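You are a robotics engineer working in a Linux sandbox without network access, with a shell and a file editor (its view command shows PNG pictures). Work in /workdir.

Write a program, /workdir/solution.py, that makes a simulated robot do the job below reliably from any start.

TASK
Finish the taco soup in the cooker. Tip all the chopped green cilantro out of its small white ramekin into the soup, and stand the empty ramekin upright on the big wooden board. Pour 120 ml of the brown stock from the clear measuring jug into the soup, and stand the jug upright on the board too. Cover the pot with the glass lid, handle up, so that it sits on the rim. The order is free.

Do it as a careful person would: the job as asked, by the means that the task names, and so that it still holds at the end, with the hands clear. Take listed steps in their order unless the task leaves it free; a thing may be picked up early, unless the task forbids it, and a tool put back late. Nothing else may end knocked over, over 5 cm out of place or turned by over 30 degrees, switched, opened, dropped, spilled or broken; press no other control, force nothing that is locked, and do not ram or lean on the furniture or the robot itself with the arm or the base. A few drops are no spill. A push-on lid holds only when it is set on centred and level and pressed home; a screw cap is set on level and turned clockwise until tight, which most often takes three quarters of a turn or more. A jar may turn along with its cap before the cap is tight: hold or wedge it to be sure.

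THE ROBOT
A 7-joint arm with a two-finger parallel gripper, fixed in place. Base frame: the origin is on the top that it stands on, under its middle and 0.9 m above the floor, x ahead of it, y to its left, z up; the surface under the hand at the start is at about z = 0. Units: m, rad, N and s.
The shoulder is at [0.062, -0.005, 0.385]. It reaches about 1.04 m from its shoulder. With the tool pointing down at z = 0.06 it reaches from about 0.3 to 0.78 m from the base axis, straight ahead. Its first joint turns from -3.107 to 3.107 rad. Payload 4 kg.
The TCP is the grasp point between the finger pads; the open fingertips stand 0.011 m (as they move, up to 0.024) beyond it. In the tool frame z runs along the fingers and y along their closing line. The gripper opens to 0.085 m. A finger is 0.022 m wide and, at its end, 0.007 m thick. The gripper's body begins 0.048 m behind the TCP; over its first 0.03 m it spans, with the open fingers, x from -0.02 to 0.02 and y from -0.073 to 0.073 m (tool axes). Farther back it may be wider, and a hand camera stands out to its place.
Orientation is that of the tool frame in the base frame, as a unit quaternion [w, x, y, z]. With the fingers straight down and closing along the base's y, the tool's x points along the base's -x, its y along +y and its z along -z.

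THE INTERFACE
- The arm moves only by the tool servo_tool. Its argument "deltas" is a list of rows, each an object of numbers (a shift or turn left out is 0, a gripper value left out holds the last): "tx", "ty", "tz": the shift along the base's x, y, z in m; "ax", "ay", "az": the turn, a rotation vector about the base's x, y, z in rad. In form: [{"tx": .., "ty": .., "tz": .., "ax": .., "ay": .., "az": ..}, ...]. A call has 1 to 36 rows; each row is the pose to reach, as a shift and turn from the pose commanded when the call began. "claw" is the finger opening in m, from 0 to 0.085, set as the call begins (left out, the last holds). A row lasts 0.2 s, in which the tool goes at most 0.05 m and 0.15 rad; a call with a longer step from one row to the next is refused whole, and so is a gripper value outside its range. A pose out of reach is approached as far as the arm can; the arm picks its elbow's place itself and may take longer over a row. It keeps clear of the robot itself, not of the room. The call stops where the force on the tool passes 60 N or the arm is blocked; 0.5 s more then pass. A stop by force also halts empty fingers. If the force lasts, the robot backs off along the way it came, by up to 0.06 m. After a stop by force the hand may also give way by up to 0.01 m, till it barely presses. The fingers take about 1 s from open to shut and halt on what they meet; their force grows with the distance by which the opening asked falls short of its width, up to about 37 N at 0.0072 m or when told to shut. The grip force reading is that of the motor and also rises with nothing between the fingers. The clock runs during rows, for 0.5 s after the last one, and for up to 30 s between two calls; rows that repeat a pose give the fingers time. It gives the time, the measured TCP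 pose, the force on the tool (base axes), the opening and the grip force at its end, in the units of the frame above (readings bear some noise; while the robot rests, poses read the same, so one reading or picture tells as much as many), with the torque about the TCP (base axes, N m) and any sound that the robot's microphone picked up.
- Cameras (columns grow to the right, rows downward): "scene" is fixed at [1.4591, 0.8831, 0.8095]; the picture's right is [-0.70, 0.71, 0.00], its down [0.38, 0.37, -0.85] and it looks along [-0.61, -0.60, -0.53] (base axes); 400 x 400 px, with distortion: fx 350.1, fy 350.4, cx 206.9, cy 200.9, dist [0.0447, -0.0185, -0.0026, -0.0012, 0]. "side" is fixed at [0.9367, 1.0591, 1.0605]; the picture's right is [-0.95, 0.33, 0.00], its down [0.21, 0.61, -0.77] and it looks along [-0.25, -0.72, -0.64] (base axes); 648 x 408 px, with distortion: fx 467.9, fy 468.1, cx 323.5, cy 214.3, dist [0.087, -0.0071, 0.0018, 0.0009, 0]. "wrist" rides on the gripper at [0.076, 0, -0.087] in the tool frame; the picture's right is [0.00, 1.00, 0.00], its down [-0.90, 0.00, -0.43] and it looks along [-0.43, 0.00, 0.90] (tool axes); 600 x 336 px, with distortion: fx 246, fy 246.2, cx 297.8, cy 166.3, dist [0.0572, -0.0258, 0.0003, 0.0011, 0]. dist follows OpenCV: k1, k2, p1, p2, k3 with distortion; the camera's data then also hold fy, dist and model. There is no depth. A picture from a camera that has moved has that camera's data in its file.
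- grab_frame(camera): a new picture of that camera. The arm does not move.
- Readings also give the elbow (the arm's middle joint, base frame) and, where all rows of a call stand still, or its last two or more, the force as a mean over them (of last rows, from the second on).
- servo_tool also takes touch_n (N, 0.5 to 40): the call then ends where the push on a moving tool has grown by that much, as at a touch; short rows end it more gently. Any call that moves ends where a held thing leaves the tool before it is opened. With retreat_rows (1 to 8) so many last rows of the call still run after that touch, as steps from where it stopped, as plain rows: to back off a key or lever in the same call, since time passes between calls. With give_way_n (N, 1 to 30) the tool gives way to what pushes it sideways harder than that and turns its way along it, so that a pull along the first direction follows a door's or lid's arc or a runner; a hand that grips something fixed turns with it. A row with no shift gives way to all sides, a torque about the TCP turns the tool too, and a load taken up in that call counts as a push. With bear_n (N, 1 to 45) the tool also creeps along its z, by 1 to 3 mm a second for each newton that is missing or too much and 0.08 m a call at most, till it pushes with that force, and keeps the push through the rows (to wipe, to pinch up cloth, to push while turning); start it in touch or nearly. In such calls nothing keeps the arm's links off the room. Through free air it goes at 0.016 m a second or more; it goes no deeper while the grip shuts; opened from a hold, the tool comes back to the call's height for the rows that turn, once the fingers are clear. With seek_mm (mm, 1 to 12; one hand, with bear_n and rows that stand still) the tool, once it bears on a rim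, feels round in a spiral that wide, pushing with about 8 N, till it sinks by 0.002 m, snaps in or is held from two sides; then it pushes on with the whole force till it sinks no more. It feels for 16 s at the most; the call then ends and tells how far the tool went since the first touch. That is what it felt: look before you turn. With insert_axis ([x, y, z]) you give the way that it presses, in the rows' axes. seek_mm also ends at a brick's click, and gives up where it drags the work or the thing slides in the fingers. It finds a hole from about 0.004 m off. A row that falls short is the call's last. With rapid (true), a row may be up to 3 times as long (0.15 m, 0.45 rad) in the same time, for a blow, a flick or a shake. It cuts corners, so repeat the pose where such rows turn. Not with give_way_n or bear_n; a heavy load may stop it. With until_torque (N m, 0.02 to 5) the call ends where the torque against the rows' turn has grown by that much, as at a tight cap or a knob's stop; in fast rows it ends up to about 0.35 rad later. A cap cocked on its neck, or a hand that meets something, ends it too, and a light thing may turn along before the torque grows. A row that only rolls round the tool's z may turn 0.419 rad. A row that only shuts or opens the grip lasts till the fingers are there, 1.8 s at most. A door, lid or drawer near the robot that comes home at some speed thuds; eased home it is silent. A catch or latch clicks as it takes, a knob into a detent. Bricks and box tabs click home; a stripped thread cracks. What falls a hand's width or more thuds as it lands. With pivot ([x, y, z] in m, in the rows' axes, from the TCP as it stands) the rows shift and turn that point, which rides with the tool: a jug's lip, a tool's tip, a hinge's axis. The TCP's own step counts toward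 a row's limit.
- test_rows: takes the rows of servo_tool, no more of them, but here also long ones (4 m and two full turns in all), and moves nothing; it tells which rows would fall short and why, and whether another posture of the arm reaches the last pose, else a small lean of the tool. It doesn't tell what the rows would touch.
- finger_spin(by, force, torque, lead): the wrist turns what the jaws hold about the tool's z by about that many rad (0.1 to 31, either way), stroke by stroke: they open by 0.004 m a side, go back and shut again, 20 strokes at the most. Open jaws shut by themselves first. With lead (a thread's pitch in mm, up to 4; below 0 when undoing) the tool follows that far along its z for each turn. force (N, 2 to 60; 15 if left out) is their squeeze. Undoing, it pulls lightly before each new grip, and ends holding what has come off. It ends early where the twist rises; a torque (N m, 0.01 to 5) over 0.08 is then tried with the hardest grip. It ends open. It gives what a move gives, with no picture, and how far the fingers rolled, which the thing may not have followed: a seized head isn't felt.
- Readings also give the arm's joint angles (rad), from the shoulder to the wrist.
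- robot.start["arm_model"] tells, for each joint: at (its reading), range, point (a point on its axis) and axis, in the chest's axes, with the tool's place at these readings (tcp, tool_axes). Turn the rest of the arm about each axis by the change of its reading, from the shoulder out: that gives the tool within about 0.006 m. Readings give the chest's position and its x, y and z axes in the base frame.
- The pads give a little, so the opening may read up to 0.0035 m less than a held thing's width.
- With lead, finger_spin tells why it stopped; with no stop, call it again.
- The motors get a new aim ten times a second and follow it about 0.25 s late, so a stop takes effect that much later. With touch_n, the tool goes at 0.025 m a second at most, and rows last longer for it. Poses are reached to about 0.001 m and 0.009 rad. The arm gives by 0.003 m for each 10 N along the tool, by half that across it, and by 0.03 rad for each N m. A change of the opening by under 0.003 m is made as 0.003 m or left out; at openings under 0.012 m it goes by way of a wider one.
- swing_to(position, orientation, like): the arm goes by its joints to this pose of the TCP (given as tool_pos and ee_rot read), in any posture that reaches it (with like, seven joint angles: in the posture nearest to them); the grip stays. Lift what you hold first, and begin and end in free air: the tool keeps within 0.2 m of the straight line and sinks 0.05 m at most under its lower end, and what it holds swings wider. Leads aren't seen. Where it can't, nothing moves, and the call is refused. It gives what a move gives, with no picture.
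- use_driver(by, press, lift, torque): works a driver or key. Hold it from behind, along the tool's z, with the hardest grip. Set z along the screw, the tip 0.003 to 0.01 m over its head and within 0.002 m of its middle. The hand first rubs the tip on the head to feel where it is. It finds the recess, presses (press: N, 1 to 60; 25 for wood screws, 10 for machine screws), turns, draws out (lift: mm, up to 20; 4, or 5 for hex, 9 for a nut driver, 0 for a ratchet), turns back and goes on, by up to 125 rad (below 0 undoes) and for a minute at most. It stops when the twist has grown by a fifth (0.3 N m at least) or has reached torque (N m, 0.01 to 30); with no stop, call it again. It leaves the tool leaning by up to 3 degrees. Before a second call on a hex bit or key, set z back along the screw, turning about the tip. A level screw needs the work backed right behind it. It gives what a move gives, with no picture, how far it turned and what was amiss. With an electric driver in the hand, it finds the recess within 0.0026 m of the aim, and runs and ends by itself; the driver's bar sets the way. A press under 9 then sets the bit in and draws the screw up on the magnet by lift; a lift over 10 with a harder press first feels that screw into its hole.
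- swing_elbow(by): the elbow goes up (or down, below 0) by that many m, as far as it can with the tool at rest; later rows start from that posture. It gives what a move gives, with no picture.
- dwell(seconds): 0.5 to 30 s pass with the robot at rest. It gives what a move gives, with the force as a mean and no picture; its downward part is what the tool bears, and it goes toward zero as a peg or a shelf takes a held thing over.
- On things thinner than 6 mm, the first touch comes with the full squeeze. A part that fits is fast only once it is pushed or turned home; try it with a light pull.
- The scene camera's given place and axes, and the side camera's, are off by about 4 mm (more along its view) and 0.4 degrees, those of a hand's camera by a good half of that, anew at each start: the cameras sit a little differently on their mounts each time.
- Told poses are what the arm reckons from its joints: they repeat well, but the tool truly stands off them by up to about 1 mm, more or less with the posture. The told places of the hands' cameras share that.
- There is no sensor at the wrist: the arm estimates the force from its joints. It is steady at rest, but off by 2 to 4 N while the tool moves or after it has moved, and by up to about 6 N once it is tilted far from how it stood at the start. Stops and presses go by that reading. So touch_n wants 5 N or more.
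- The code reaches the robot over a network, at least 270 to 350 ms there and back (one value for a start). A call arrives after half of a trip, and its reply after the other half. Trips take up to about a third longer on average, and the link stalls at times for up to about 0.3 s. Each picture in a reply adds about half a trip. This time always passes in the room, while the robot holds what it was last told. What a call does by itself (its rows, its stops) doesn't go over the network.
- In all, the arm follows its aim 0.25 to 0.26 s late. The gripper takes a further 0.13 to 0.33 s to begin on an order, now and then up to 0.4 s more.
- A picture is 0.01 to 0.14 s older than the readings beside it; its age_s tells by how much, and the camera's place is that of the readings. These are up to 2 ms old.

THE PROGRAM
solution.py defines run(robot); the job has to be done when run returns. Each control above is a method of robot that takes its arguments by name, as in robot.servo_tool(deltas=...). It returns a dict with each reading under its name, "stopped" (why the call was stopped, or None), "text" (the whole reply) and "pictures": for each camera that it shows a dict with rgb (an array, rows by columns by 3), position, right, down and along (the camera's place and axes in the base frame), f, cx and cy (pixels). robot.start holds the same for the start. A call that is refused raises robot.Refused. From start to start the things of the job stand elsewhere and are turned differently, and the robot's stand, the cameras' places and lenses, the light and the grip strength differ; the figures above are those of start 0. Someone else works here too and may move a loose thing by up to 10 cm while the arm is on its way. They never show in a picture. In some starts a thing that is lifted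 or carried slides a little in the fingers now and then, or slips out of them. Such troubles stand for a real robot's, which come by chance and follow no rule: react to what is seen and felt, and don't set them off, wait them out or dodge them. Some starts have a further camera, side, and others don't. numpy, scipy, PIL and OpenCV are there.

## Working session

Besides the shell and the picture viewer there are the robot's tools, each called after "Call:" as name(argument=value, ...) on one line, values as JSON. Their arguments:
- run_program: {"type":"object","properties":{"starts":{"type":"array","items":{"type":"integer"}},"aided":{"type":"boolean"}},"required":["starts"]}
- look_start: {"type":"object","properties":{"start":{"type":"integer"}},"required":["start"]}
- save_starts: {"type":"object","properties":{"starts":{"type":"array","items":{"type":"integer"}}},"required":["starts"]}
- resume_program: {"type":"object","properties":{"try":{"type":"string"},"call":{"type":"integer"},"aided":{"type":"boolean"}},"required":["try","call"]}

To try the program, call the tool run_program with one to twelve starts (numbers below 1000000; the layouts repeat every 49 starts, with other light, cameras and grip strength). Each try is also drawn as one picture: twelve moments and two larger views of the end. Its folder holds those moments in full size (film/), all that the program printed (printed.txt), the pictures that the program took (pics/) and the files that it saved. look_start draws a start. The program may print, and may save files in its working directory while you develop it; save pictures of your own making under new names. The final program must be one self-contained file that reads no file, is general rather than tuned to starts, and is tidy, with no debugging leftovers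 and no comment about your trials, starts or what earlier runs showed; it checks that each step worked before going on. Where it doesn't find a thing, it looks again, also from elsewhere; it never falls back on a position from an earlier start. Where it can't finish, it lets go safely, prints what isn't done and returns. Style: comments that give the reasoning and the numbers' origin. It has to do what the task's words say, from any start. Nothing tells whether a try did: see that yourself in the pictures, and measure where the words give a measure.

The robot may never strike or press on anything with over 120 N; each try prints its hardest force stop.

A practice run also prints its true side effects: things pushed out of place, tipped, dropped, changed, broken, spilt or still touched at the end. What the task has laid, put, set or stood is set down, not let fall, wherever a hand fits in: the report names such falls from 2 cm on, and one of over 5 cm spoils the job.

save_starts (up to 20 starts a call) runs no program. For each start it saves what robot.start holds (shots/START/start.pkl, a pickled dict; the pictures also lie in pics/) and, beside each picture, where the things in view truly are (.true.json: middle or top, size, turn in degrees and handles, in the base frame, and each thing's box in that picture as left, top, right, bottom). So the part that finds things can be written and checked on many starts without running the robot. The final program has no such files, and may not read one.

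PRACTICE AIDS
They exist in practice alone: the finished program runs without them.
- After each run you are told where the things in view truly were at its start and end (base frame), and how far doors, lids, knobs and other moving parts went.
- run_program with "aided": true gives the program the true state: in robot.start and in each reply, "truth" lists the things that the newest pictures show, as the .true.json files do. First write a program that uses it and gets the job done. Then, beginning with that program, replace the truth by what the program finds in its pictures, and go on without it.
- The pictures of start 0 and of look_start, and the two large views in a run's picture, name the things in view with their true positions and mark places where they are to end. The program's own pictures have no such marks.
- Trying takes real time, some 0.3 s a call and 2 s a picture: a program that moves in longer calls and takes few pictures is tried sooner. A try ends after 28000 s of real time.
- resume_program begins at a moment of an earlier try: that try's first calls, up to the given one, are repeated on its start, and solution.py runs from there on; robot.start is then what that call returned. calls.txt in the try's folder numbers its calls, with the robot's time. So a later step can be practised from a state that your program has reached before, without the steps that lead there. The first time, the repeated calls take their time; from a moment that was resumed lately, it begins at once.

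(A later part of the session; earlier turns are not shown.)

```bash
cd /workdir; ls -la . src; wc -l src/*.py
```

```text
.:
total 184
drwxr-xr-x  8 agent agent  4096 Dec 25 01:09 .
drwxr-xr-x 22 root  root   4096 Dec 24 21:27 ..
-rw-r--r--  1 agent agent   214 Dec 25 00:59 S.py
-rw-r--r--  1 agent agent   912 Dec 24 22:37 an1.py
-rw-r--r--  1 agent agent   762 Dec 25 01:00 ba.pkl
-rw-r--r--  1 agent agent  1942 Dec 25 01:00 ba.py
-rw-r--r--  1 agent agent  2376 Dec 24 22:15 cam.py
-rw-r--r--  1 agent agent  1091 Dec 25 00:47 ds.py
-rw-r--r--  1 agent agent   375 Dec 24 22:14 dump.py
-rw-r--r--  1 agent agent  2432 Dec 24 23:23 fake.py
-rwxr-xr-x  1 agent agent   519 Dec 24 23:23 ff.sh
-rw-r--r--  1 agent agent   934 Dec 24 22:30 kin.py
-rw-r--r--  1 agent agent   615 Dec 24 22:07 mont.py
drwxr-xr-x  2 agent agent  4096 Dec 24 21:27 pics
drwxr-xr-x 22 agent agent  4096 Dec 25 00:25 runs
-rw-r--r--  1 agent agent   639 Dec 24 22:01 sheet.py
drwxr-xr-x 62 agent agent  4096 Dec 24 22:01 shots
-rw-r--r--  1 agent agent 40348 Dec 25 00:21 solution.py
drwxr-xr-x  2 agent agent  4096 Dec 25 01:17 src
drwxr-xr-x  3 agent agent  4096 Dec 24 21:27 start0
-rw-r--r--  1 agent agent   859 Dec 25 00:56 t1.py
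-rw-r--r--  1 agent agent  1380 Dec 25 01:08 t10.py
-rw-r--r--  1 agent agent   780 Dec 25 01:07 t11.py
-rw-r--r--  1 agent agent  1737 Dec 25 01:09 t12.py
-rw-r--r--  1 agent agent  1634 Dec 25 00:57 t2.py
-rw-r--r--  1 agent agent   446 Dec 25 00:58 t3.py
-rw-r--r--  1 agent agent   337 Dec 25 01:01 t4.py
-rw-r--r--  1 agent agent   782 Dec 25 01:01 t5.py
-rw-r--r--  1 agent agent  1060 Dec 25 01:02 t6.py
-rw-r--r--  1 agent agent  1177 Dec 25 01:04 t7.py
-rw-r--r--  1 agent agent   573 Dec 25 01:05 t8.py
-rw-r--r--  1 agent agent  1480 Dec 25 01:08 t9.py
-rw-r--r--  1 agent agent   638 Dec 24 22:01 tab.py
drwxr-xr-x  2 agent agent  4096 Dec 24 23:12 v
-rw-r--r--  1 agent agent   536 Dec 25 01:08 viz.py

src:
total 152
drwxr-xr-x 2 agent agent  4096 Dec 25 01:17 .
drwxr-xr-x 8 agent agent  4096 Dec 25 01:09 ..
-rw-r--r-- 1 agent agent 18107 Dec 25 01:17 a_motion.py
-rw-r--r-- 1 agent agent 17525 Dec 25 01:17 a_motion_old.py
-rw-r--r-- 1 agent agent 12946 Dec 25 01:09 b_see.py
-rw-r--r-- 1 agent agent 11489 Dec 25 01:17 c_job.py
-rw-r--r-- 1 agent agent 18079 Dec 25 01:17 c_job_old.py
-rw-r--r-- 1 agent agent 10847 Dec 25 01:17 d_cook.py
-rw-r--r-- 1 agent agent  2948 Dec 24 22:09 dev0.py
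-rw-r--r-- 1 agent agent  6305 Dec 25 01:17 exp1.py
-rw-r--r-- 1 agent agent   262 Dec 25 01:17 run1.py
-rw-r--r-- 1 agent agent   704 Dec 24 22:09 t1.py
-rw-r--r-- 1 agent agent  1580 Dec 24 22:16 t2.py
-rw-r--r-- 1 agent agent  1402 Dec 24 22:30 t3.py
-rw-r--r-- 1 agent agent  4757 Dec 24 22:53 t4.py
-rw-r--r-- 1 agent agent  4780 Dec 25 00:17 truth_stub.py
   431 src/a_motion.py
   418 src/a_motion_old.py
   257 src/b_see.py
   206 src/c_job.py
   345 src/c_job_old.py
   220 src/d_cook.py
    54 src/dev0.py
    95 src/exp1.py
     5 src/run1.py
    19 src/t1.py
    27 src/t2.py
    28 src/t3.py
    69 src/t4.py
    71 src/truth_stub.py
  2245 total
```

```bash
cd /workdir; cat src/a_motion.py
```

```text
from collections import namedtuple

import cv2
import numpy as np
from scipy import ndimage
from scipy.optimize import least_squares
from scipy.spatial.transform import Rotation

UP = np.array([0.0, 0.0, 1.0])
rad = np.radians


class Trouble(Exception):
    """A step did not work out; the text says what was seen or felt."""


class NoWay(Trouble):
    """No plan is within the arm's means; nothing has moved."""


# ------------------------------------------------------------------ geometry
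# All of these work on one value or on whole arrays of them.

def norm(v):
    return np.linalg.norm(v, axis=-1)


def unit(v):
    return v / np.maximum(norm(v), 1e-9)[..., None]


def vec(*parts):
    return np.stack(np.broadcast_arrays(*parts), -1).astype(float)


def heading(angle):
    return vec(np.cos(angle), np.sin(angle), 0.0)


def bearing(v):
    return np.arctan2(v[..., 1], v[..., 0])


def wrap(angle, period=2 * np.pi):
    return (angle + period / 2) % period - period / 2


def turn(v):
    """Rotation matrices of rotation vectors."""
    v = np.array(v, float)
    return Rotation.from_rotvec(v.reshape(-1, 3)).as_matrix().reshape(v.shape + (3,))


def turn_of(R):
    """Rotation vectors of rotation matrices."""
    m = R - flip(R)
    axis = vec(m[..., 2, 1], m[..., 0, 2], m[..., 1, 0])
    angle = np.arctan2(norm(axis), np.trace(R, axis1=-2, axis2=-1) - 1)
    return unit(axis) * angle[..., None]


def spin(angle):
    return turn(vec(0.0, 0.0, angle))


def flip(R):
    return np.swapaxes(R, -1, -2)


def apply(R, v):
    return (R @ np.asarray(v, float)[..., None])[..., 0]


def tool_axes(along, closing):
    return np.stack([np.cross(closing, along), closing, along], -1)


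def grid(*axes):
    """Every combination of the given values, one flat array for each axis."""
    return [a.ravel() for a in np.meshgrid(*axes, indexing="ij")]


# ------------------------------------------------------- the arm and the room

SHOULDER = np.array([0.062, -0.005, 0.385])
TCP_TO_WRIST = 0.31      # from the arm model
REACH = 0.735            # of the wrist from the shoulder, with the arm stretched
# The arm's weight in N (its maker's link masses), lumped at the joints and the TCP, and the
# most that the shoulder holds by that reckoning: stretched out, it cannot lift the lid.
WEIGHTS = 9.81 * np.array([0, 0, 1.05, 1.25, 0.6, 1.0, 1.4, 0.4])
SHOULDER_TORQUE = 35.8
CLEAR_Z = 0.25           # 5 cm over the cooker, more than a thing can slide in the fingers

# The hand as balls (x, y, z, radius in the tool frame), with the jaws about 3 cm
# open: finger tips, knuckles, body, wrist, camera, sensor bar and cable box.
HAND = np.array([
    [0, 0.018, 0.008, 0.014], [0, -0.018, 0.008, 0.014],
    [0, 0.026, -0.03, 0.022], [0, -0.026, -0.03, 0.022],
    [0, 0.040, -0.062, 0.025], [0, -0.040, -0.062, 0.025],
    [0, 0, -0.10, 0.045], [0, 0, -0.15, 0.045], [0, 0, -0.20, 0.045],
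    [0, 0, -0.25, 0.045], [0, 0, -0.31, 0.055], [0.078, 0, -0.099, 0.03],
    [0.055, 0.025, -0.153, 0.027], [0.055, -0.025, -0.153, 0.027],
    [-0.04, 0, -0.103, 0.027]])


class Block:
    """An upright block with rounded vertical edges; a cylinder is one too."""

    def __init__(self, xy, yaw, half, corner, z_range):
        self.xy, self.yaw, self.corner = np.array(xy[:2]), yaw, corner
        self.half, self.z_range = np.array(half), z_range

    def flat_gap(self, P):
        dx, dy = P[..., 0] - self.xy[0], P[..., 1] - self.xy[1]
        c, s = np.cos(self.yaw), np.sin(self.yaw)
        a = abs(c * dx + s * dy) - self.half[0] + self.corner
        b = abs(c * dy - s * dx) - self.half[1] + self.corner
        return corner_gap(a, b) - self.corner

    def gap(self, P):
        low, high = self.z_range
        return corner_gap(self.flat_gap(P), np.maximum(low - P[..., 2], P[..., 2] - high))


def corner_gap(a, b):
    return np.hypot(np.maximum(a, 0), np.maximum(b, 0)) + np.minimum(np.maximum(a, b), 0)


def post(xy, radius, top):
    return Block(xy, 0.0, (radius, radius), radius, (-1.0, top))


# The robot's own fixed parts, measured in the fixed cameras' pictures.
PLATE = Block((0.012, 0.037), 0.0, (0.112, 0.178), 0.0, (0.06, 0.105))
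POLE = post((-0.055, 0.172), 0.035, 0.95)
COLUMN = post(SHOULDER, 0.06, 0.44)
COUNTER = Block((0, 0), 0.0, (9, 9), 0.0, (-1.0, 0.0))


class Arm:
    """Kinematics for many postures at once, to foresee what the servo will do."""

    def __init__(self, start):
        model, chest = start["arm_model"], np.array(start["chest position"])
        self.at = np.array(model["at"])
        self.low, self.high = np.array(model["range"]).T
        points = np.vstack([model["point"], model["tcp"]]) + chest
        self.root, self.links = points[0], np.diff(points, axis=0)
        self.axes = unit(np.array(model["axis"]))
        self.tool = np.array(model["tool_axes"]).T
        self.cross = np.cross(np.eye(3), self.axes[:, None, :])

    def forward(self, Q):
        """The seven joints' points and the TCP, the joints' axes, the tool's axes."""
        a = (Q - self.at)[:, :, None, None]
        turns = np.eye(3) + np.sin(a) * self.cross + (1 - np.cos(a)) * (self.cross @ self.cross)
        points, axes, R = np.empty((len(Q), 8, 3)), np.empty((len(Q), 7, 3)), np.eye(3)
        points[:, 0] = self.root
        for j in range(7):
            R = R @ turns[:, j]
            axes[:, j] = R @ self.axes[j]
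            points[:, j + 1] = points[:, j] + R @ self.links[j]
        return points, axes, R @ self.tool

    def step(self, Q, p, R, damping):
        """The smallest joint change toward a pose, which is how the servo moves too."""
        points, axes, now = self.forward(Q)
        J = np.concatenate([np.cross(axes, points[:, 7:] - points[:, :7]), axes], 2)
        miss = np.concatenate([p - points[:, 7], turn_of(R @ flip(now))], 1)
        dq = apply(J, np.linalg.solve(flip(J) @ J + damping * np.eye(6), miss[..., None])[..., 0])
        return Q + dq / np.maximum(1, abs(dq).max(1, keepdims=True) / 0.5)

    def postures(self, p, R):
        """Six postures a pose (elbow left, up, right; wrist either way): pose index, angles."""
        index, side = grid(np.arange(len(p)), [-0.7, 0.0, 0.7])
        p, R = p[index], R[index]
        azimuth = bearing(p - TCP_TO_WRIST * R[:, :, 2] - SHOULDER)
        Q = vec(azimuth + 0.8 * side, 0.6, side, 1.5, 0.0, 1.0, 0.0)
        for damping in [1e-2] * 6 + [1e-4] * 10:
            Q = self.step(Q, p, R, damping)
        other = Q * [1, 1, 1, 1, 1, -1, 1] + [0, 0, 0, 0, np.pi, 0, np.pi]
        return np.tile(index, 2), wrap(np.vstack([Q, other]))

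    def track(self, Q, P, R, blocks, load, weight):
        """Follow paths P, R (path, step, ...) from postures Q with a load (balls in the tool
        frame, for each path) of some weight. Gives the last postures and each path's ease:
        1 with room to spare everywhere, 0 or less where it cannot be gone."""
        Q, ease = Q.copy(), np.ones(len(Q))
        for k in range(P.shape[1]):
            i = np.flatnonzero(ease > 0)
            if not len(i):
                break
            q = self.step(self.step(Q[i], P[i, k], R[i, k], 1e-4), P[i, k], R[i, k], 1e-5)
            points, axes, now = self.forward(q)
            miss = norm(points[:, 7] - P[i, k]) + 0.2 * norm(turn_of(R[i, k] @ flip(now)))
            spare = np.minimum(q - self.low, self.high - q).min(1)
            gap = self.gap(points, now, blocks, load[i])
            levers = apply(points - points[:, 1:2], np.cross(axes[:, 1], UP))
            torque = abs(levers @ WEIGHTS + (levers[:, 7] + 0.03) * weight[i])
            # A joint that has to race is near a singular posture, where forecasts fail.
            race = abs(q - Q[i]).max(1)
            ease[i] = np.min([ease[i], (spare - 0.08) / 0.35, gap / 0.035, (0.6 - race) / 0.35,
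                              (SHOULDER_TORQUE - torque) / 1.5, 2 - miss / 0.002], 0)
            Q[i] = q
        return Q, ease

    @staticmethod
    def gap(points, R, blocks, load):
        """The least distance of the arm, the hand and its load from the blocks and itself."""
        centres, radii = hand_balls(points[:, 7], R, load)
        shoulder, elbow, wrist = points[:, 1:2], points[:, 3:4], points[:, 5:6]
        share = np.array([0.4, 0.7, 1.0])[:, None]
        upper, fore = shoulder + share * (elbow - shoulder), wrist + share * (elbow - wrist)
        links = np.concatenate([upper, fore], 1)
        gaps = [b.gap(links).min(1) - 0.055 for b in blocks + [POLE, COUNTER]]
        gaps += [(norm(centres - upper[:, j:j + 1]) - radii).min(1) - 0.06 for j in range(3)]
        return np.min(gaps + [hand_gap(centres, radii, blocks)], 0)


def hand_balls(p, R, load):
    balls = np.concatenate([np.broadcast_to(HAND, (len(R),) + HAND.shape), load], 1)
    return p[:, None] + balls[..., :3] @ flip(R), balls[..., 3]


def hand_gap(centres, radii, blocks):
    gaps = [(b.gap(centres) - radii).min(1) for b in blocks + [PLATE, POLE, COLUMN]]
    # The finger tips work close over the counter by design; the rest must not.
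    return np.min(gaps + [(centres[:, 2:len(HAND), 2] - HAND[2:, 3]).min(1)], 0)


# ------------------------------------------------------------ paths and plans
# A "state" is x, y, z, yaw, tilt of a carried thing: its reference point (the lip that
# pours, or the lid's middle), the heading of its x axis and how far it tips that way.

def lerp(a, b, count):
    share = np.linspace(0, 1, count + 1)[1:, None]
    return a[..., None, :] + share * (b - a)[..., None, :]


def polar(states):
    d = states[..., :2] - SHOULDER[:2]
    return np.concatenate([vec(norm(d), bearing(d)), states[..., 2:]], -1)


def between(a, b, fine=1.0):
    """States from a to b, some 4 cm or 8 degrees apart, on an arc around the shoulder."""
    span = np.maximum(norm((b - a)[..., :3]) / 0.04, abs(b - a)[..., 3:].max(-1) / 0.14)
    s = lerp(polar(a), polar(b), int(np.ceil(max(np.max(span) * fine, 1))))
    xy = SHOULDER[:2] + s[..., :1] * heading(s[..., 1])[..., :2]
    return np.concatenate([xy, s[..., 2:]], -1)


def attitude(states):
    return spin(states[..., 3]) @ turn(vec(0.0, states[..., 4], 0.0))


def tool_pose(states, grip_p, grip_R):
    """The TCP's pose for a thing's state, with the grip given in the thing's frame."""
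    R = attitude(states)
    return states[..., :3] + apply(R, grip_p), R @ grip_R


def within_reach(states, grip_p, grip_R):
    """The states, drawn in toward the shoulder where the wrist would be over 0.70 m from
    it (the stretched arm makes 0.735 m)."""
    p, R = tool_pose(states, grip_p, grip_R)
    wrist = p - TCP_TO_WRIST * R[..., 2] - SHOULDER
    excess = norm(wrist[..., :2]) - np.sqrt(np.maximum(0.70 ** 2 - wrist[..., 2] ** 2, 0))
    states = states.copy()
    states[..., :2] -= np.maximum(excess, 0)[..., None] * unit(wrist[..., :2])
    return states


def at_height(states, z):
    states = np.array(states, float)
    states[..., 2] = z
    return states


def raised(states, by):
    return at_height(states, states[..., 2] + by)


class Plans:
    """Rival plans, one row each in a set of named arrays. Every plan has a grip (grip_p,
    grip_R), a load and its weight, a state, a posture Q, its ease so far and a cost."""

    def __init__(self, arm, **columns):
        self.arm, self.columns = arm, columns

    def __getattr__(self, name):
        return self.columns[name]

    def __len__(self):
        return len(self.cost)

    def take(self, index):
        return Plans(self.arm, **{k: v[index] for k, v in self.columns.items()})

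    def branch(self, count):
        """Each plan count times over, and the number of each copy."""
        index, option = grid(np.arange(len(self)), np.arange(count))
        return self.take(index), option

    def note(self, **columns):
        return Plans(self.arm, **{**self.columns, **columns})

    def go(self, goal, blocks, loaded=True):
        """Move on to the goal states and keep the plans that get there."""
        if not len(self):
            raise NoWay("no room for the hand within the arm's reach")
        path = between(self.state, goal)
        P, R = tool_pose(path, self.grip_p[:, None], self.grip_R[:, None])
        load = self.load if loaded else self.load[:, :0]
        Q, ease = self.arm.track(self.Q, P, R, blocks, load, self.weight)
        plans = self.note(Q=Q, state=goal, ease=np.minimum(self.ease, ease),
                          cost=self.cost + 0.02 * norm(Q - self.Q))
        if not (ease > 0).any():
            raise NoWay("no clear way within the arm's reach")
        return plans.take(ease > 0)

    def fitting(self, column, blocks):
        """The plans that leave the hand room and the wrist in reach at these states: a quick
        sieve before the ways there are followed."""
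        p, R = tool_pose(self.columns[column], self.grip_p, self.grip_R)
        spare = REACH - norm(p - TCP_TO_WRIST * R[..., 2] - SHOULDER)
        ease = np.minimum(hand_gap(*hand_balls(p, R, self.load), blocks), spare) / 0.035
        return self.note(ease=np.minimum(self.ease, ease)).take(ease > 0)

    def go_to(self, column, blocks, **options):
        return self.go(self.columns[column], blocks, **options)

    def best(self, count, each=None):
        """The count best plans; if a column is named, only one for each value in it."""
        order = np.argsort(self.cost + 3 * (1 - self.ease) ** 2)
        if each:
            order = order[np.sort(np.unique(self.columns[each][order], True)[1])]
        return self.take(order[:count])


# ------------------------------------------------------------------ the robot

class Hand:
    """The robot's calls, with absolute poses and a check that each move arrived."""

    def __init__(self, robot):
        self.robot, self.arm = robot, Arm(robot.start)
        self.read(robot.start)
        self.p, self.R = self.seen_p, self.seen_R
        self.trail = []      # the poses passed, for finding the way back with a load

    def read(self, reply):
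        w, x, y, z = reply["ee_rot"]
        self.seen_p = np.array(reply["tool_pos"])
        self.seen_R = Rotation.from_quat([x, y, z, w]).as_matrix()
        self.q, self.width = np.array(reply["joint angles"]), reply["width"]
        self.reply = reply

    def rows(self, P, R):
        deltas = np.concatenate([P - self.p, turn_of(R @ self.R.T)], 1)
        return [dict(zip(("tx", "ty", "tz", "ax", "ay", "az"), map(float, d))) for d in deltas]

    def follow(self, P, R, speed=0.04, spin_speed=0.12, **options):
        """Go through the poses at up to speed (m) and spin_speed (rad) a row, easing in and
        out of each call so that nothing sloshes. True unless a touch_n ended it early."""
        P, R = np.vstack([[self.p], P]), np.vstack([[self.R], R])
        turns = turn_of(R[1:] @ flip(R[:-1]))
        legs = np.maximum(norm(np.diff(P, axis=0)) / speed, norm(turns) / spin_speed)
        clock = np.r_[0, np.cumsum(legs + 1e-6)]
        # Rows are turns from the call's first pose, so a call stays well under half a turn.
        calls = int(max(np.ceil(clock[-1] / 30), np.ceil(norm(turns).sum() / 2.6), 1))
        length = clock[-1] / calls
        count = int(np.ceil(length)) + (3 if length > 1 else 0)
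        pace = np.minimum(np.minimum(np.arange(1, count + 1), np.arange(count, 0, -1)), 4)
        while pace.max() / pace.sum() * length > 1.001:
            pace = np.insert(pace, len(pace) // 2, 4)
        for call in range(calls):
            t = (call + np.cumsum(pace) / pace.sum()) * length
            i = np.clip(np.searchsorted(clock, t) - 1, 0, len(legs) - 1)
            share = ((t - clock[i]) / (clock[i + 1] - clock[i]))[:, None]
            p, r = P[i] + share * (P[i + 1] - P[i]), turn(share * turns[i]) @ R[i]
            self.read(self.robot.servo_tool(deltas=self.rows(p, r), **options))
            there = self.arrived(p[-1], r[-1])
            last = np.argmin(norm(p - self.p) + 0.1 * norm(turn_of(r @ self.R.T)))
            self.trail += list(zip(p, r))[:last]
            if not there:
                if "touch_n" in options and self.reply["stopped"]:
                    return False
                raise Trouble(f"the arm fell short ({self.reply['stopped'] or 'out of reach'})")
        return True

    def arrived(self, p, R):
        """A call that falls short leaves the robot aiming at where it got to."""
        there = (not self.reply["stopped"] and norm(self.seen_p - p) < 0.012
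                 and norm(turn_of(R @ self.seen_R.T)) < 0.06)
        self.p, self.R = (p, R) if there else (self.seen_p, self.seen_R)
        return there

    def move(self, p, R=None, **options):
        return self.follow([p], [self.R if R is None else R], **options)

    def back_off(self, shift):
        """A short, slow move out of whatever went wrong, taken as it comes."""
        P = self.p + lerp(np.zeros(3), shift, 6)
        self.read(self.robot.servo_tool(deltas=self.rows(P, np.tile(self.R, (6, 1, 1)))))
        self.p, self.R = self.seen_p, self.seen_R

    def swing(self, p, R, q, blocks):
        """Go by the joints, if the way is clear of the room, which the robot does not check."""
        points, _, axes = self.arm.forward(lerp(self.q, q, 16))
        if self.arm.gap(points, axes, blocks, np.zeros((16, 0, 4))).min() < 0:
            return False
        x, y, z, w = Rotation.from_matrix(R).as_quat()
        try:
            self.read(self.robot.swing_to(position=p.tolist(), orientation=[w, x, y, z],
                                          like=q.tolist()))
        except self.robot.Refused:
            return False
        if not self.arrived(p, R):
            raise Trouble(f"a swing fell short ({self.reply['stopped']})")
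        return True

    def jaws(self, opening):
        """Set the jaws; six rows cover their delay and their travel."""
        self.read(self.robot.servo_tool(deltas=[{"tz": 0.0}] * 6, claw=opening))

    def look(self, camera="wrist"):
        return self.robot.grab_frame(camera=camera)["pictures"][camera]

    def wait(self, seconds):
        self.read(self.robot.dwell(seconds=seconds))
```

```bash
cd /workdir; cat src/b_see.py
```

```text
# ------------------------------------------------------------------ pictures

CAMERA_P = np.array([0.076, 0.0, -0.087])
CAMERA_R = np.array([[0, -0.9031, -0.4295], [1, 0, 0], [0, -0.4295, 0.9031]])
# What the wide open fingers hide of the picture, with 5 px to spare: the left half, mirrored.
FINGERS = np.array([[-10, 345], [36, 286], [80, 274], [133, 262], [165, 218], [188, 200],
                    [212, 200], [218, 238], [188, 308], [190, 345], [228, 345], [232, 324]])
FINGERS = np.vstack([FINGERS, FINGERS[::-1] * [-1, 1] + [596, 0]])


def ramp(value, zero, one):
    return np.clip((value - zero) / (one - zero), 0, 1)


class View:
    """A wrist picture with its camera, and maps of the colours that matter (NaN where the
    fingers are). shift is the camera's error of place, white the colour of the counter."""

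    def __init__(self, picture, shift=np.zeros(3), white=np.ones(3), hidden=FINGERS):
        u, _, v = np.linalg.svd([picture[k] for k in ("right", "down", "along")])
        self.axes = u @ v
        self.eye = np.array(picture["position"]) + shift @ self.axes
        self.focal = np.array([picture["f"], picture.get("fy", picture["f"])])
        self.middle = np.array([picture["cx"], picture["cy"]])
        self.dist = picture.get("dist", np.zeros(5))
        rgb = cv2.GaussianBlur((picture["rgb"] / white + 4).astype(np.float32), (0, 0), 0.7)
        r, g, b = cv2.split(rgb)
        grey, red, blue = rgb.mean(2), np.log(r / g), np.log(b / g)
        bright = np.percentile(rgb.min(2), 90)
        around = cv2.morphologyEx(grey, cv2.MORPH_CLOSE, np.ones((25, 25)))
        plain = ramp(np.hypot(red, blue), 0.25, 0.12)
        # As logs of red / green and blue / green, the cooker's teal is -0.18, 0.05, the
        # cilantro -0.55, -1.2, and stock, soup and wood 0.27 to 0.5, -0.3 to -0.8.
        self.maps = {
            "grey": grey / bright, "not red": -r / bright, "warm": (r - b) / bright,
            "teal": ramp(np.hypot(red + 0.19, (blue - 0.06) / 1.5), 0.14, 0.07),
            "green": ramp(red, -0.1, -0.25) * ramp(blue, -0.2, -0.45),
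            "brown": ramp(red, 0.1, 0.2) * ramp(blue, -0.1, -0.25),
            "pale": plain * ramp(grey / bright, 0.3, 0.5),
            "dark": plain * ramp(grey / around, 0.7, 0.5)}
        for name in ("teal", "brown", "green", "dark"):
            self.maps["not " + name] = 1 - self.maps[name]
        if hidden is not None:      # the fingers are 0.1 m from the camera
            hidden = ((hidden - self.middle) * 0.1 - self.focal * shift[:2]) / (0.1 - shift[2])
            for image in self.maps.values():
                cv2.fillPoly(image, [np.int32(hidden + self.middle)], np.nan)

    def pixels(self, P):
        q = (P - self.eye) @ self.axes.T
        x, y = np.moveaxis(np.clip(q[..., :2] / np.maximum(q[..., 2:], 1e-3), -1.5, 1.5), -1, 0)
        k1, k2, p1, p2, k3 = self.dist
        r = x * x + y * y
        gain = 1 + r * (k1 + r * (k2 + r * k3)) + 2 * (p1 * y + p2 * x)
        return vec(x * gain + p2 * r, y * gain + p1 * r) * self.focal + self.middle

    def sample(self, colour, uv):
        table = uv.reshape(len(uv), -1, 2).astype(np.float32)
        values = cv2.remap(self.maps[colour], table, None, cv2.INTER_LINEAR, borderValue=np.nan)
        return values.reshape(uv.shape[:-1])

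    def step(self, colour, curve, reach):
        """How much more of a colour there is to the left of a curve than to its right, at
        reach pixels either side, for each of its points; 0 where it is out of sight."""
        uv = self.pixels(curve)
        left = unit(np.gradient(uv, axis=-2))[..., ::-1] * [reach, -reach]
        return np.nan_to_num(self.sample(colour, uv + left) - self.sample(colour, uv - left))


def settle(score, guess, span, reach=6.0):
    """The values near a guess with the best score(values, reach), on ever finer grids. Edges
    are felt from some pixels away at first, and from one at the end."""
    best, offsets = np.array(guess, float), vec(*grid(*[np.linspace(-1, 1, 5)] * len(guess)))
    for level in range(7):
        tries = best + offsets * span * 0.6 ** level
        scores = score(tries, max(reach * 0.6 ** level, 1.0))
        best = tries[np.argmax(scores)]
    return best, scores.max()


def line(a, b, count):
    return np.linspace(a, b, count)


def calibrate(pictures):
    """The camera's shift on its mount and the colour of the counter, from pictures taken with
    open jaws. The brightest of them, pixel by pixel, leaves the dark pads on a light ground."""
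    rgb = np.array([p["rgb"] for p in pictures])
    light = rgb[(rgb.min(3) > 110) & (rgb.max(3) < 250)]
    white = np.median(light / light[:, 1:2], 0) if len(light) else np.ones(3)
    pose = dict(zip(("right", "down", "along"), CAMERA_R.T), position=CAMERA_P, rgb=rgb.max(0))
    view = View({**pictures[0], **pose}, hidden=None)
    # The right pad's outline: across its tip, down its end, and back along its far edge.
    edges = [line([0.011, 0.048, 0.0084], [0.011, 0.043, 0.0084], 8),
             line([0.008, 0.0418, 0.0084], [-0.006, 0.0418, 0.0084], 12),
             line([-0.0108, 0.0426, 0.003], [-0.0108, 0.0426, -0.02], 16)]
    edges += [e[::-1] * [1, -1, 1] for e in edges]

    def score(shifts, reach):
        moved = [e - apply(CAMERA_R, shifts)[:, None] for e in edges]
        return np.mean([np.tanh(view.step("not red", e, reach) / 0.3).mean(1) for e in moved], 0)

    return settle(score, np.zeros(3), 0.005)[0], white


# -------------------------------------------------------------------- things
# Sizes were measured in the wrist camera's pictures. A thing's foot is the point under its
# middle; its yaw is that of its long side, or of the jug's spout.

Thing = namedtuple("Thing", "foot yaw")
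CELL = 0.005
BOARD_Z = 0.032
SEAT_Z = 0.193
LID_BAR_Z = 0.07
POT = (0.181, 0.1512, 2.74)     # the rim's half axes and its power as a superellipse
LID = (0.16, 0.1285, 3.0)
BOARD = (0.29, 0.2225, 60.0)


def oval(a, b, power, z=0.0, count=96):
    t = (np.arange(count) + 0.5) * 2 * np.pi / count
    r = (abs(np.cos(t)) ** power + abs(np.sin(t)) ** power) ** (-1 / power)
    return vec(a * r * np.cos(t), b * r * np.sin(t), z)


def circle(radius, z, count=64):
    return oval(radius, radius, 2, z, count)


def band(a, b, power, inner, outer):
    """A test for the points between two scaled copies of a superellipse."""
    def within(x, y):
        size = (abs(x / a) ** power + abs(y / b) ** power) ** (1 / power)
        return (inner <= size) & (size < outer)
    return within


def ring(inner, outer):
    return band(1, 1, 2, inner, outer)


def through(count, *corners):
    """Evenly spaced points along a path of straight pieces."""
    corners = np.array(corners, float)
    way = np.r_[0, np.cumsum(norm(np.diff(corners, axis=0)))]
    return vec(*[np.interp(np.linspace(0, way[-1], count), way, c) for c in corners.T])


# How each thing looks from above: its reach, the yaws worth trying, and patches of
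# (colour, height, shape) that must all be there.
PATTERNS = {
    "pot": (0.25, 18, [("teal", 0.2, band(*POT, 0.82, 0.98)), ("not teal", 0.2, band(*POT, 1.05, 1.2)),
                       ("brown", 0.135, band(*POT, 0, 0.5))]),
    "board": (0.42, 45, [("brown", BOARD_Z, band(*BOARD, 0.85, 0.98)), ("brown", BOARD_Z, band(*BOARD, 0, 0.85)),
                         ("not brown", BOARD_Z, band(*BOARD, 1.02, 1.15))]),
    "lid": (0.16, 24, [("dark", LID_BAR_Z, band(0.052, 0.007, 8, 0, 1)),
                       ("not dark", LID_BAR_Z, band(0.075, 0.025, 4, 1, 1.4)),
                       ("pale", 0.02, band(*LID, 0.4, 0.8))]),
    "jug": (0.1, 1, [("brown", 0.035, ring(0, 0.03)), ("brown", 0.035, ring(0.03, 0.045)),
                     ("not brown", 0.035, ring(0.062, 0.085))]),
    "ramekin": (0.06, 1, [("green", 0.035, ring(0, 0.028)), ("not green", 0.046, ring(0.04, 0.05)),
                          ("pale", 0.046, ring(0.04, 0.05))])}


def overhead(views, colour, P):
    """The sum of a colour at points over the views, and how many views saw each point."""
    values = np.array([view.sample(colour, view.pixels(P)) for view in views])
    return np.nansum(values, 0), np.isfinite(values).sum(0).astype(np.float32)


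def cells(middle, span):
    steps = CELL * np.arange(-round(span / CELL), round(span / CELL) + 1)
    return middle + vec(steps[:, None], steps, 0.0)


def find(name, views, middle, span, but=()):
    """The best match of a thing's pattern within span of a point on what it stands on, away
    from some places, and how well it matches (0 to 1)."""
    reach, turns, patches = PATTERNS[name]
    P, local = cells(middle, span + reach), cells(0.0, reach)
    maps = [overhead(views, colour, P + z * UP) for colour, z, _ in patches]
    allowed = np.all([norm(P - middle) < span] + [norm(P - place) > 0.06 for place in but], 0)
    matches = []
    for yaw in np.arange(turns) * np.pi / turns:
        x, y, _ = np.moveaxis(local @ spin(yaw), -1, 0)
        match = allowed.astype(np.float32)
        for (total, seen), (_, _, shape) in zip(maps, patches):
            kernel = (shape(x, y) / shape(x, y).sum()).astype(np.float32)
            # A patch that is mostly out of sight counts for little.
            match *= cv2.filter2D(total, -1, kernel) / np.maximum(cv2.filter2D(seen, -1, kernel), 0.5)
        matches.append((Thing(P.reshape(-1, 3)[match.argmax()], yaw), float(match.max())))
    return max(matches, key=lambda m: m[1])


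# Outlines are lists of edges. An edge has more of its colour on the left, seen from above, by
# about its contrast; one of a clear thing may be lighter or darker on either side, which a
# contrast below 0 stands for. With radii, it is the outline of a body made of balls.
Edge = namedtuple("Edge", "colour contrast points radii", defaults=[None])
HALF_TURN = np.array([-1, -1, 1])
POT_SIDE = oval(*POT, 0.197, 128)[8:56]
EAR = through(24, [0.19, -0.0475, 0.198], [0.205, -0.0465, 0.198], [0.215, -0.0415, 0.198],
              [0.219, -0.03, 0.198], [0.219, 0.03, 0.198], [0.215, 0.0415, 0.198],
              [0.205, 0.0465, 0.198], [0.19, 0.0475, 0.198])
LID_ARM = np.vstack([through(22, [0.002, 0, LID_BAR_Z], [0.037, 0, LID_BAR_Z], [0.0448, 0, 0.0666],
                             [0.048, 0, 0.059], [0.048, 0, 0.036]),
                     circle(0.01, 0.0335, 16) + [0.048, 0, 0]])
JUG_HANDLE = through(24, [-0.068, 0, 0.132], [-0.083, 0, 0.132], [-0.094, 0, 0.126],
                     [-0.098, 0, 0.114], [-0.097, 0, 0.04])
SPOUT = through(32, [0.0505, -0.032, 0.145], [0.069, -0.008, 0.145], [0.071, 0, 0.145],
                [0.069, 0.008, 0.145], [0.0505, 0.032, 0.145])
OUTLINES = {
    "pot": [Edge("not red", 0.3, e * way) for e in (POT_SIDE, EAR) for way in (1, HALF_TURN)],
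    "lid": [Edge("not red", 0.3, np.vstack([LID_ARM, LID_ARM * HALF_TURN]),
                 np.tile([0.008] * 22 + [0.003] * 16, 2))],
    "ramekin": [Edge("grey", 0.2, circle(0.0445, 0.044)), Edge("grey", 0.2, circle(0.04, 0.045)[::-1])],
    "jug": [Edge("grey", -0.04, JUG_HANDLE, np.linspace(0.01, 0.007, 24)), Edge("grey", -0.04, SPOUT)]}


def runs(edge, view, thing):
    """An edge as it shows in a view, in runs of four points in the thing's frame."""
    if edge.radii is None:
        return edge.points.reshape(-1, 4, 3)
    eye = (view.eye - thing.foot) @ spin(thing.yaw)
    back = unit(eye - edge.points)
    side = unit(np.cross(back, [1.0, 0, 0]))
    rings = circle(1.0, 0.0) @ np.stack([side, np.cross(back, side), back], 1)
    arcs = (edge.points[:, None] + rings * edge.radii[:, None, None]).reshape(-1, 4, 3)
    passes = norm(np.cross(unit(arcs[:, 1:3].mean(1) - eye)[:, None], edge.points - eye))
    return arcs[(passes > edge.radii - 0.0002).all(1)]


def shows(view, edge, P, reach):
    """How well runs of an edge show. Averaging along a run evens out the grain, and no run
    counts for more than 1, however strong the edge that it has met."""
    step = view.step(edge.colour, P, reach).mean(-1) / edge.contrast
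    return np.tanh(abs(step) if edge.contrast < 0 else step)


def scorer(edges, views, thing):
    """A function that tells how well an outline shows (0 to 1) for rows of x, y, yaw near
    those of a thing."""
    parts = [(view, edge, runs(edge, view, thing)) for view in views for edge in edges]

    def score(tries, reach):
        feet, R = vec(*tries.T[:2], thing.foot[2])[:, None, None], flip(spin(tries[:, 2:]))
        return np.hstack([shows(v, e, feet + P @ R, reach) for v, e, P in parts]).mean(1)
    return score


def fit(edges, views, thing, span=(0.008, 0.008, 0.08)):
    """A thing's pose, refined by its outline, and how well that shows."""
    for share in (1.0, 0.3):
        (x, y, yaw), shown = settle(scorer(edges, views, thing), [*thing.foot[:2], thing.yaw],
                                    share * np.array(span), 6 * share)
        thing = Thing(np.array([x, y, thing.foot[2]]), yaw)
    return thing, shown
```

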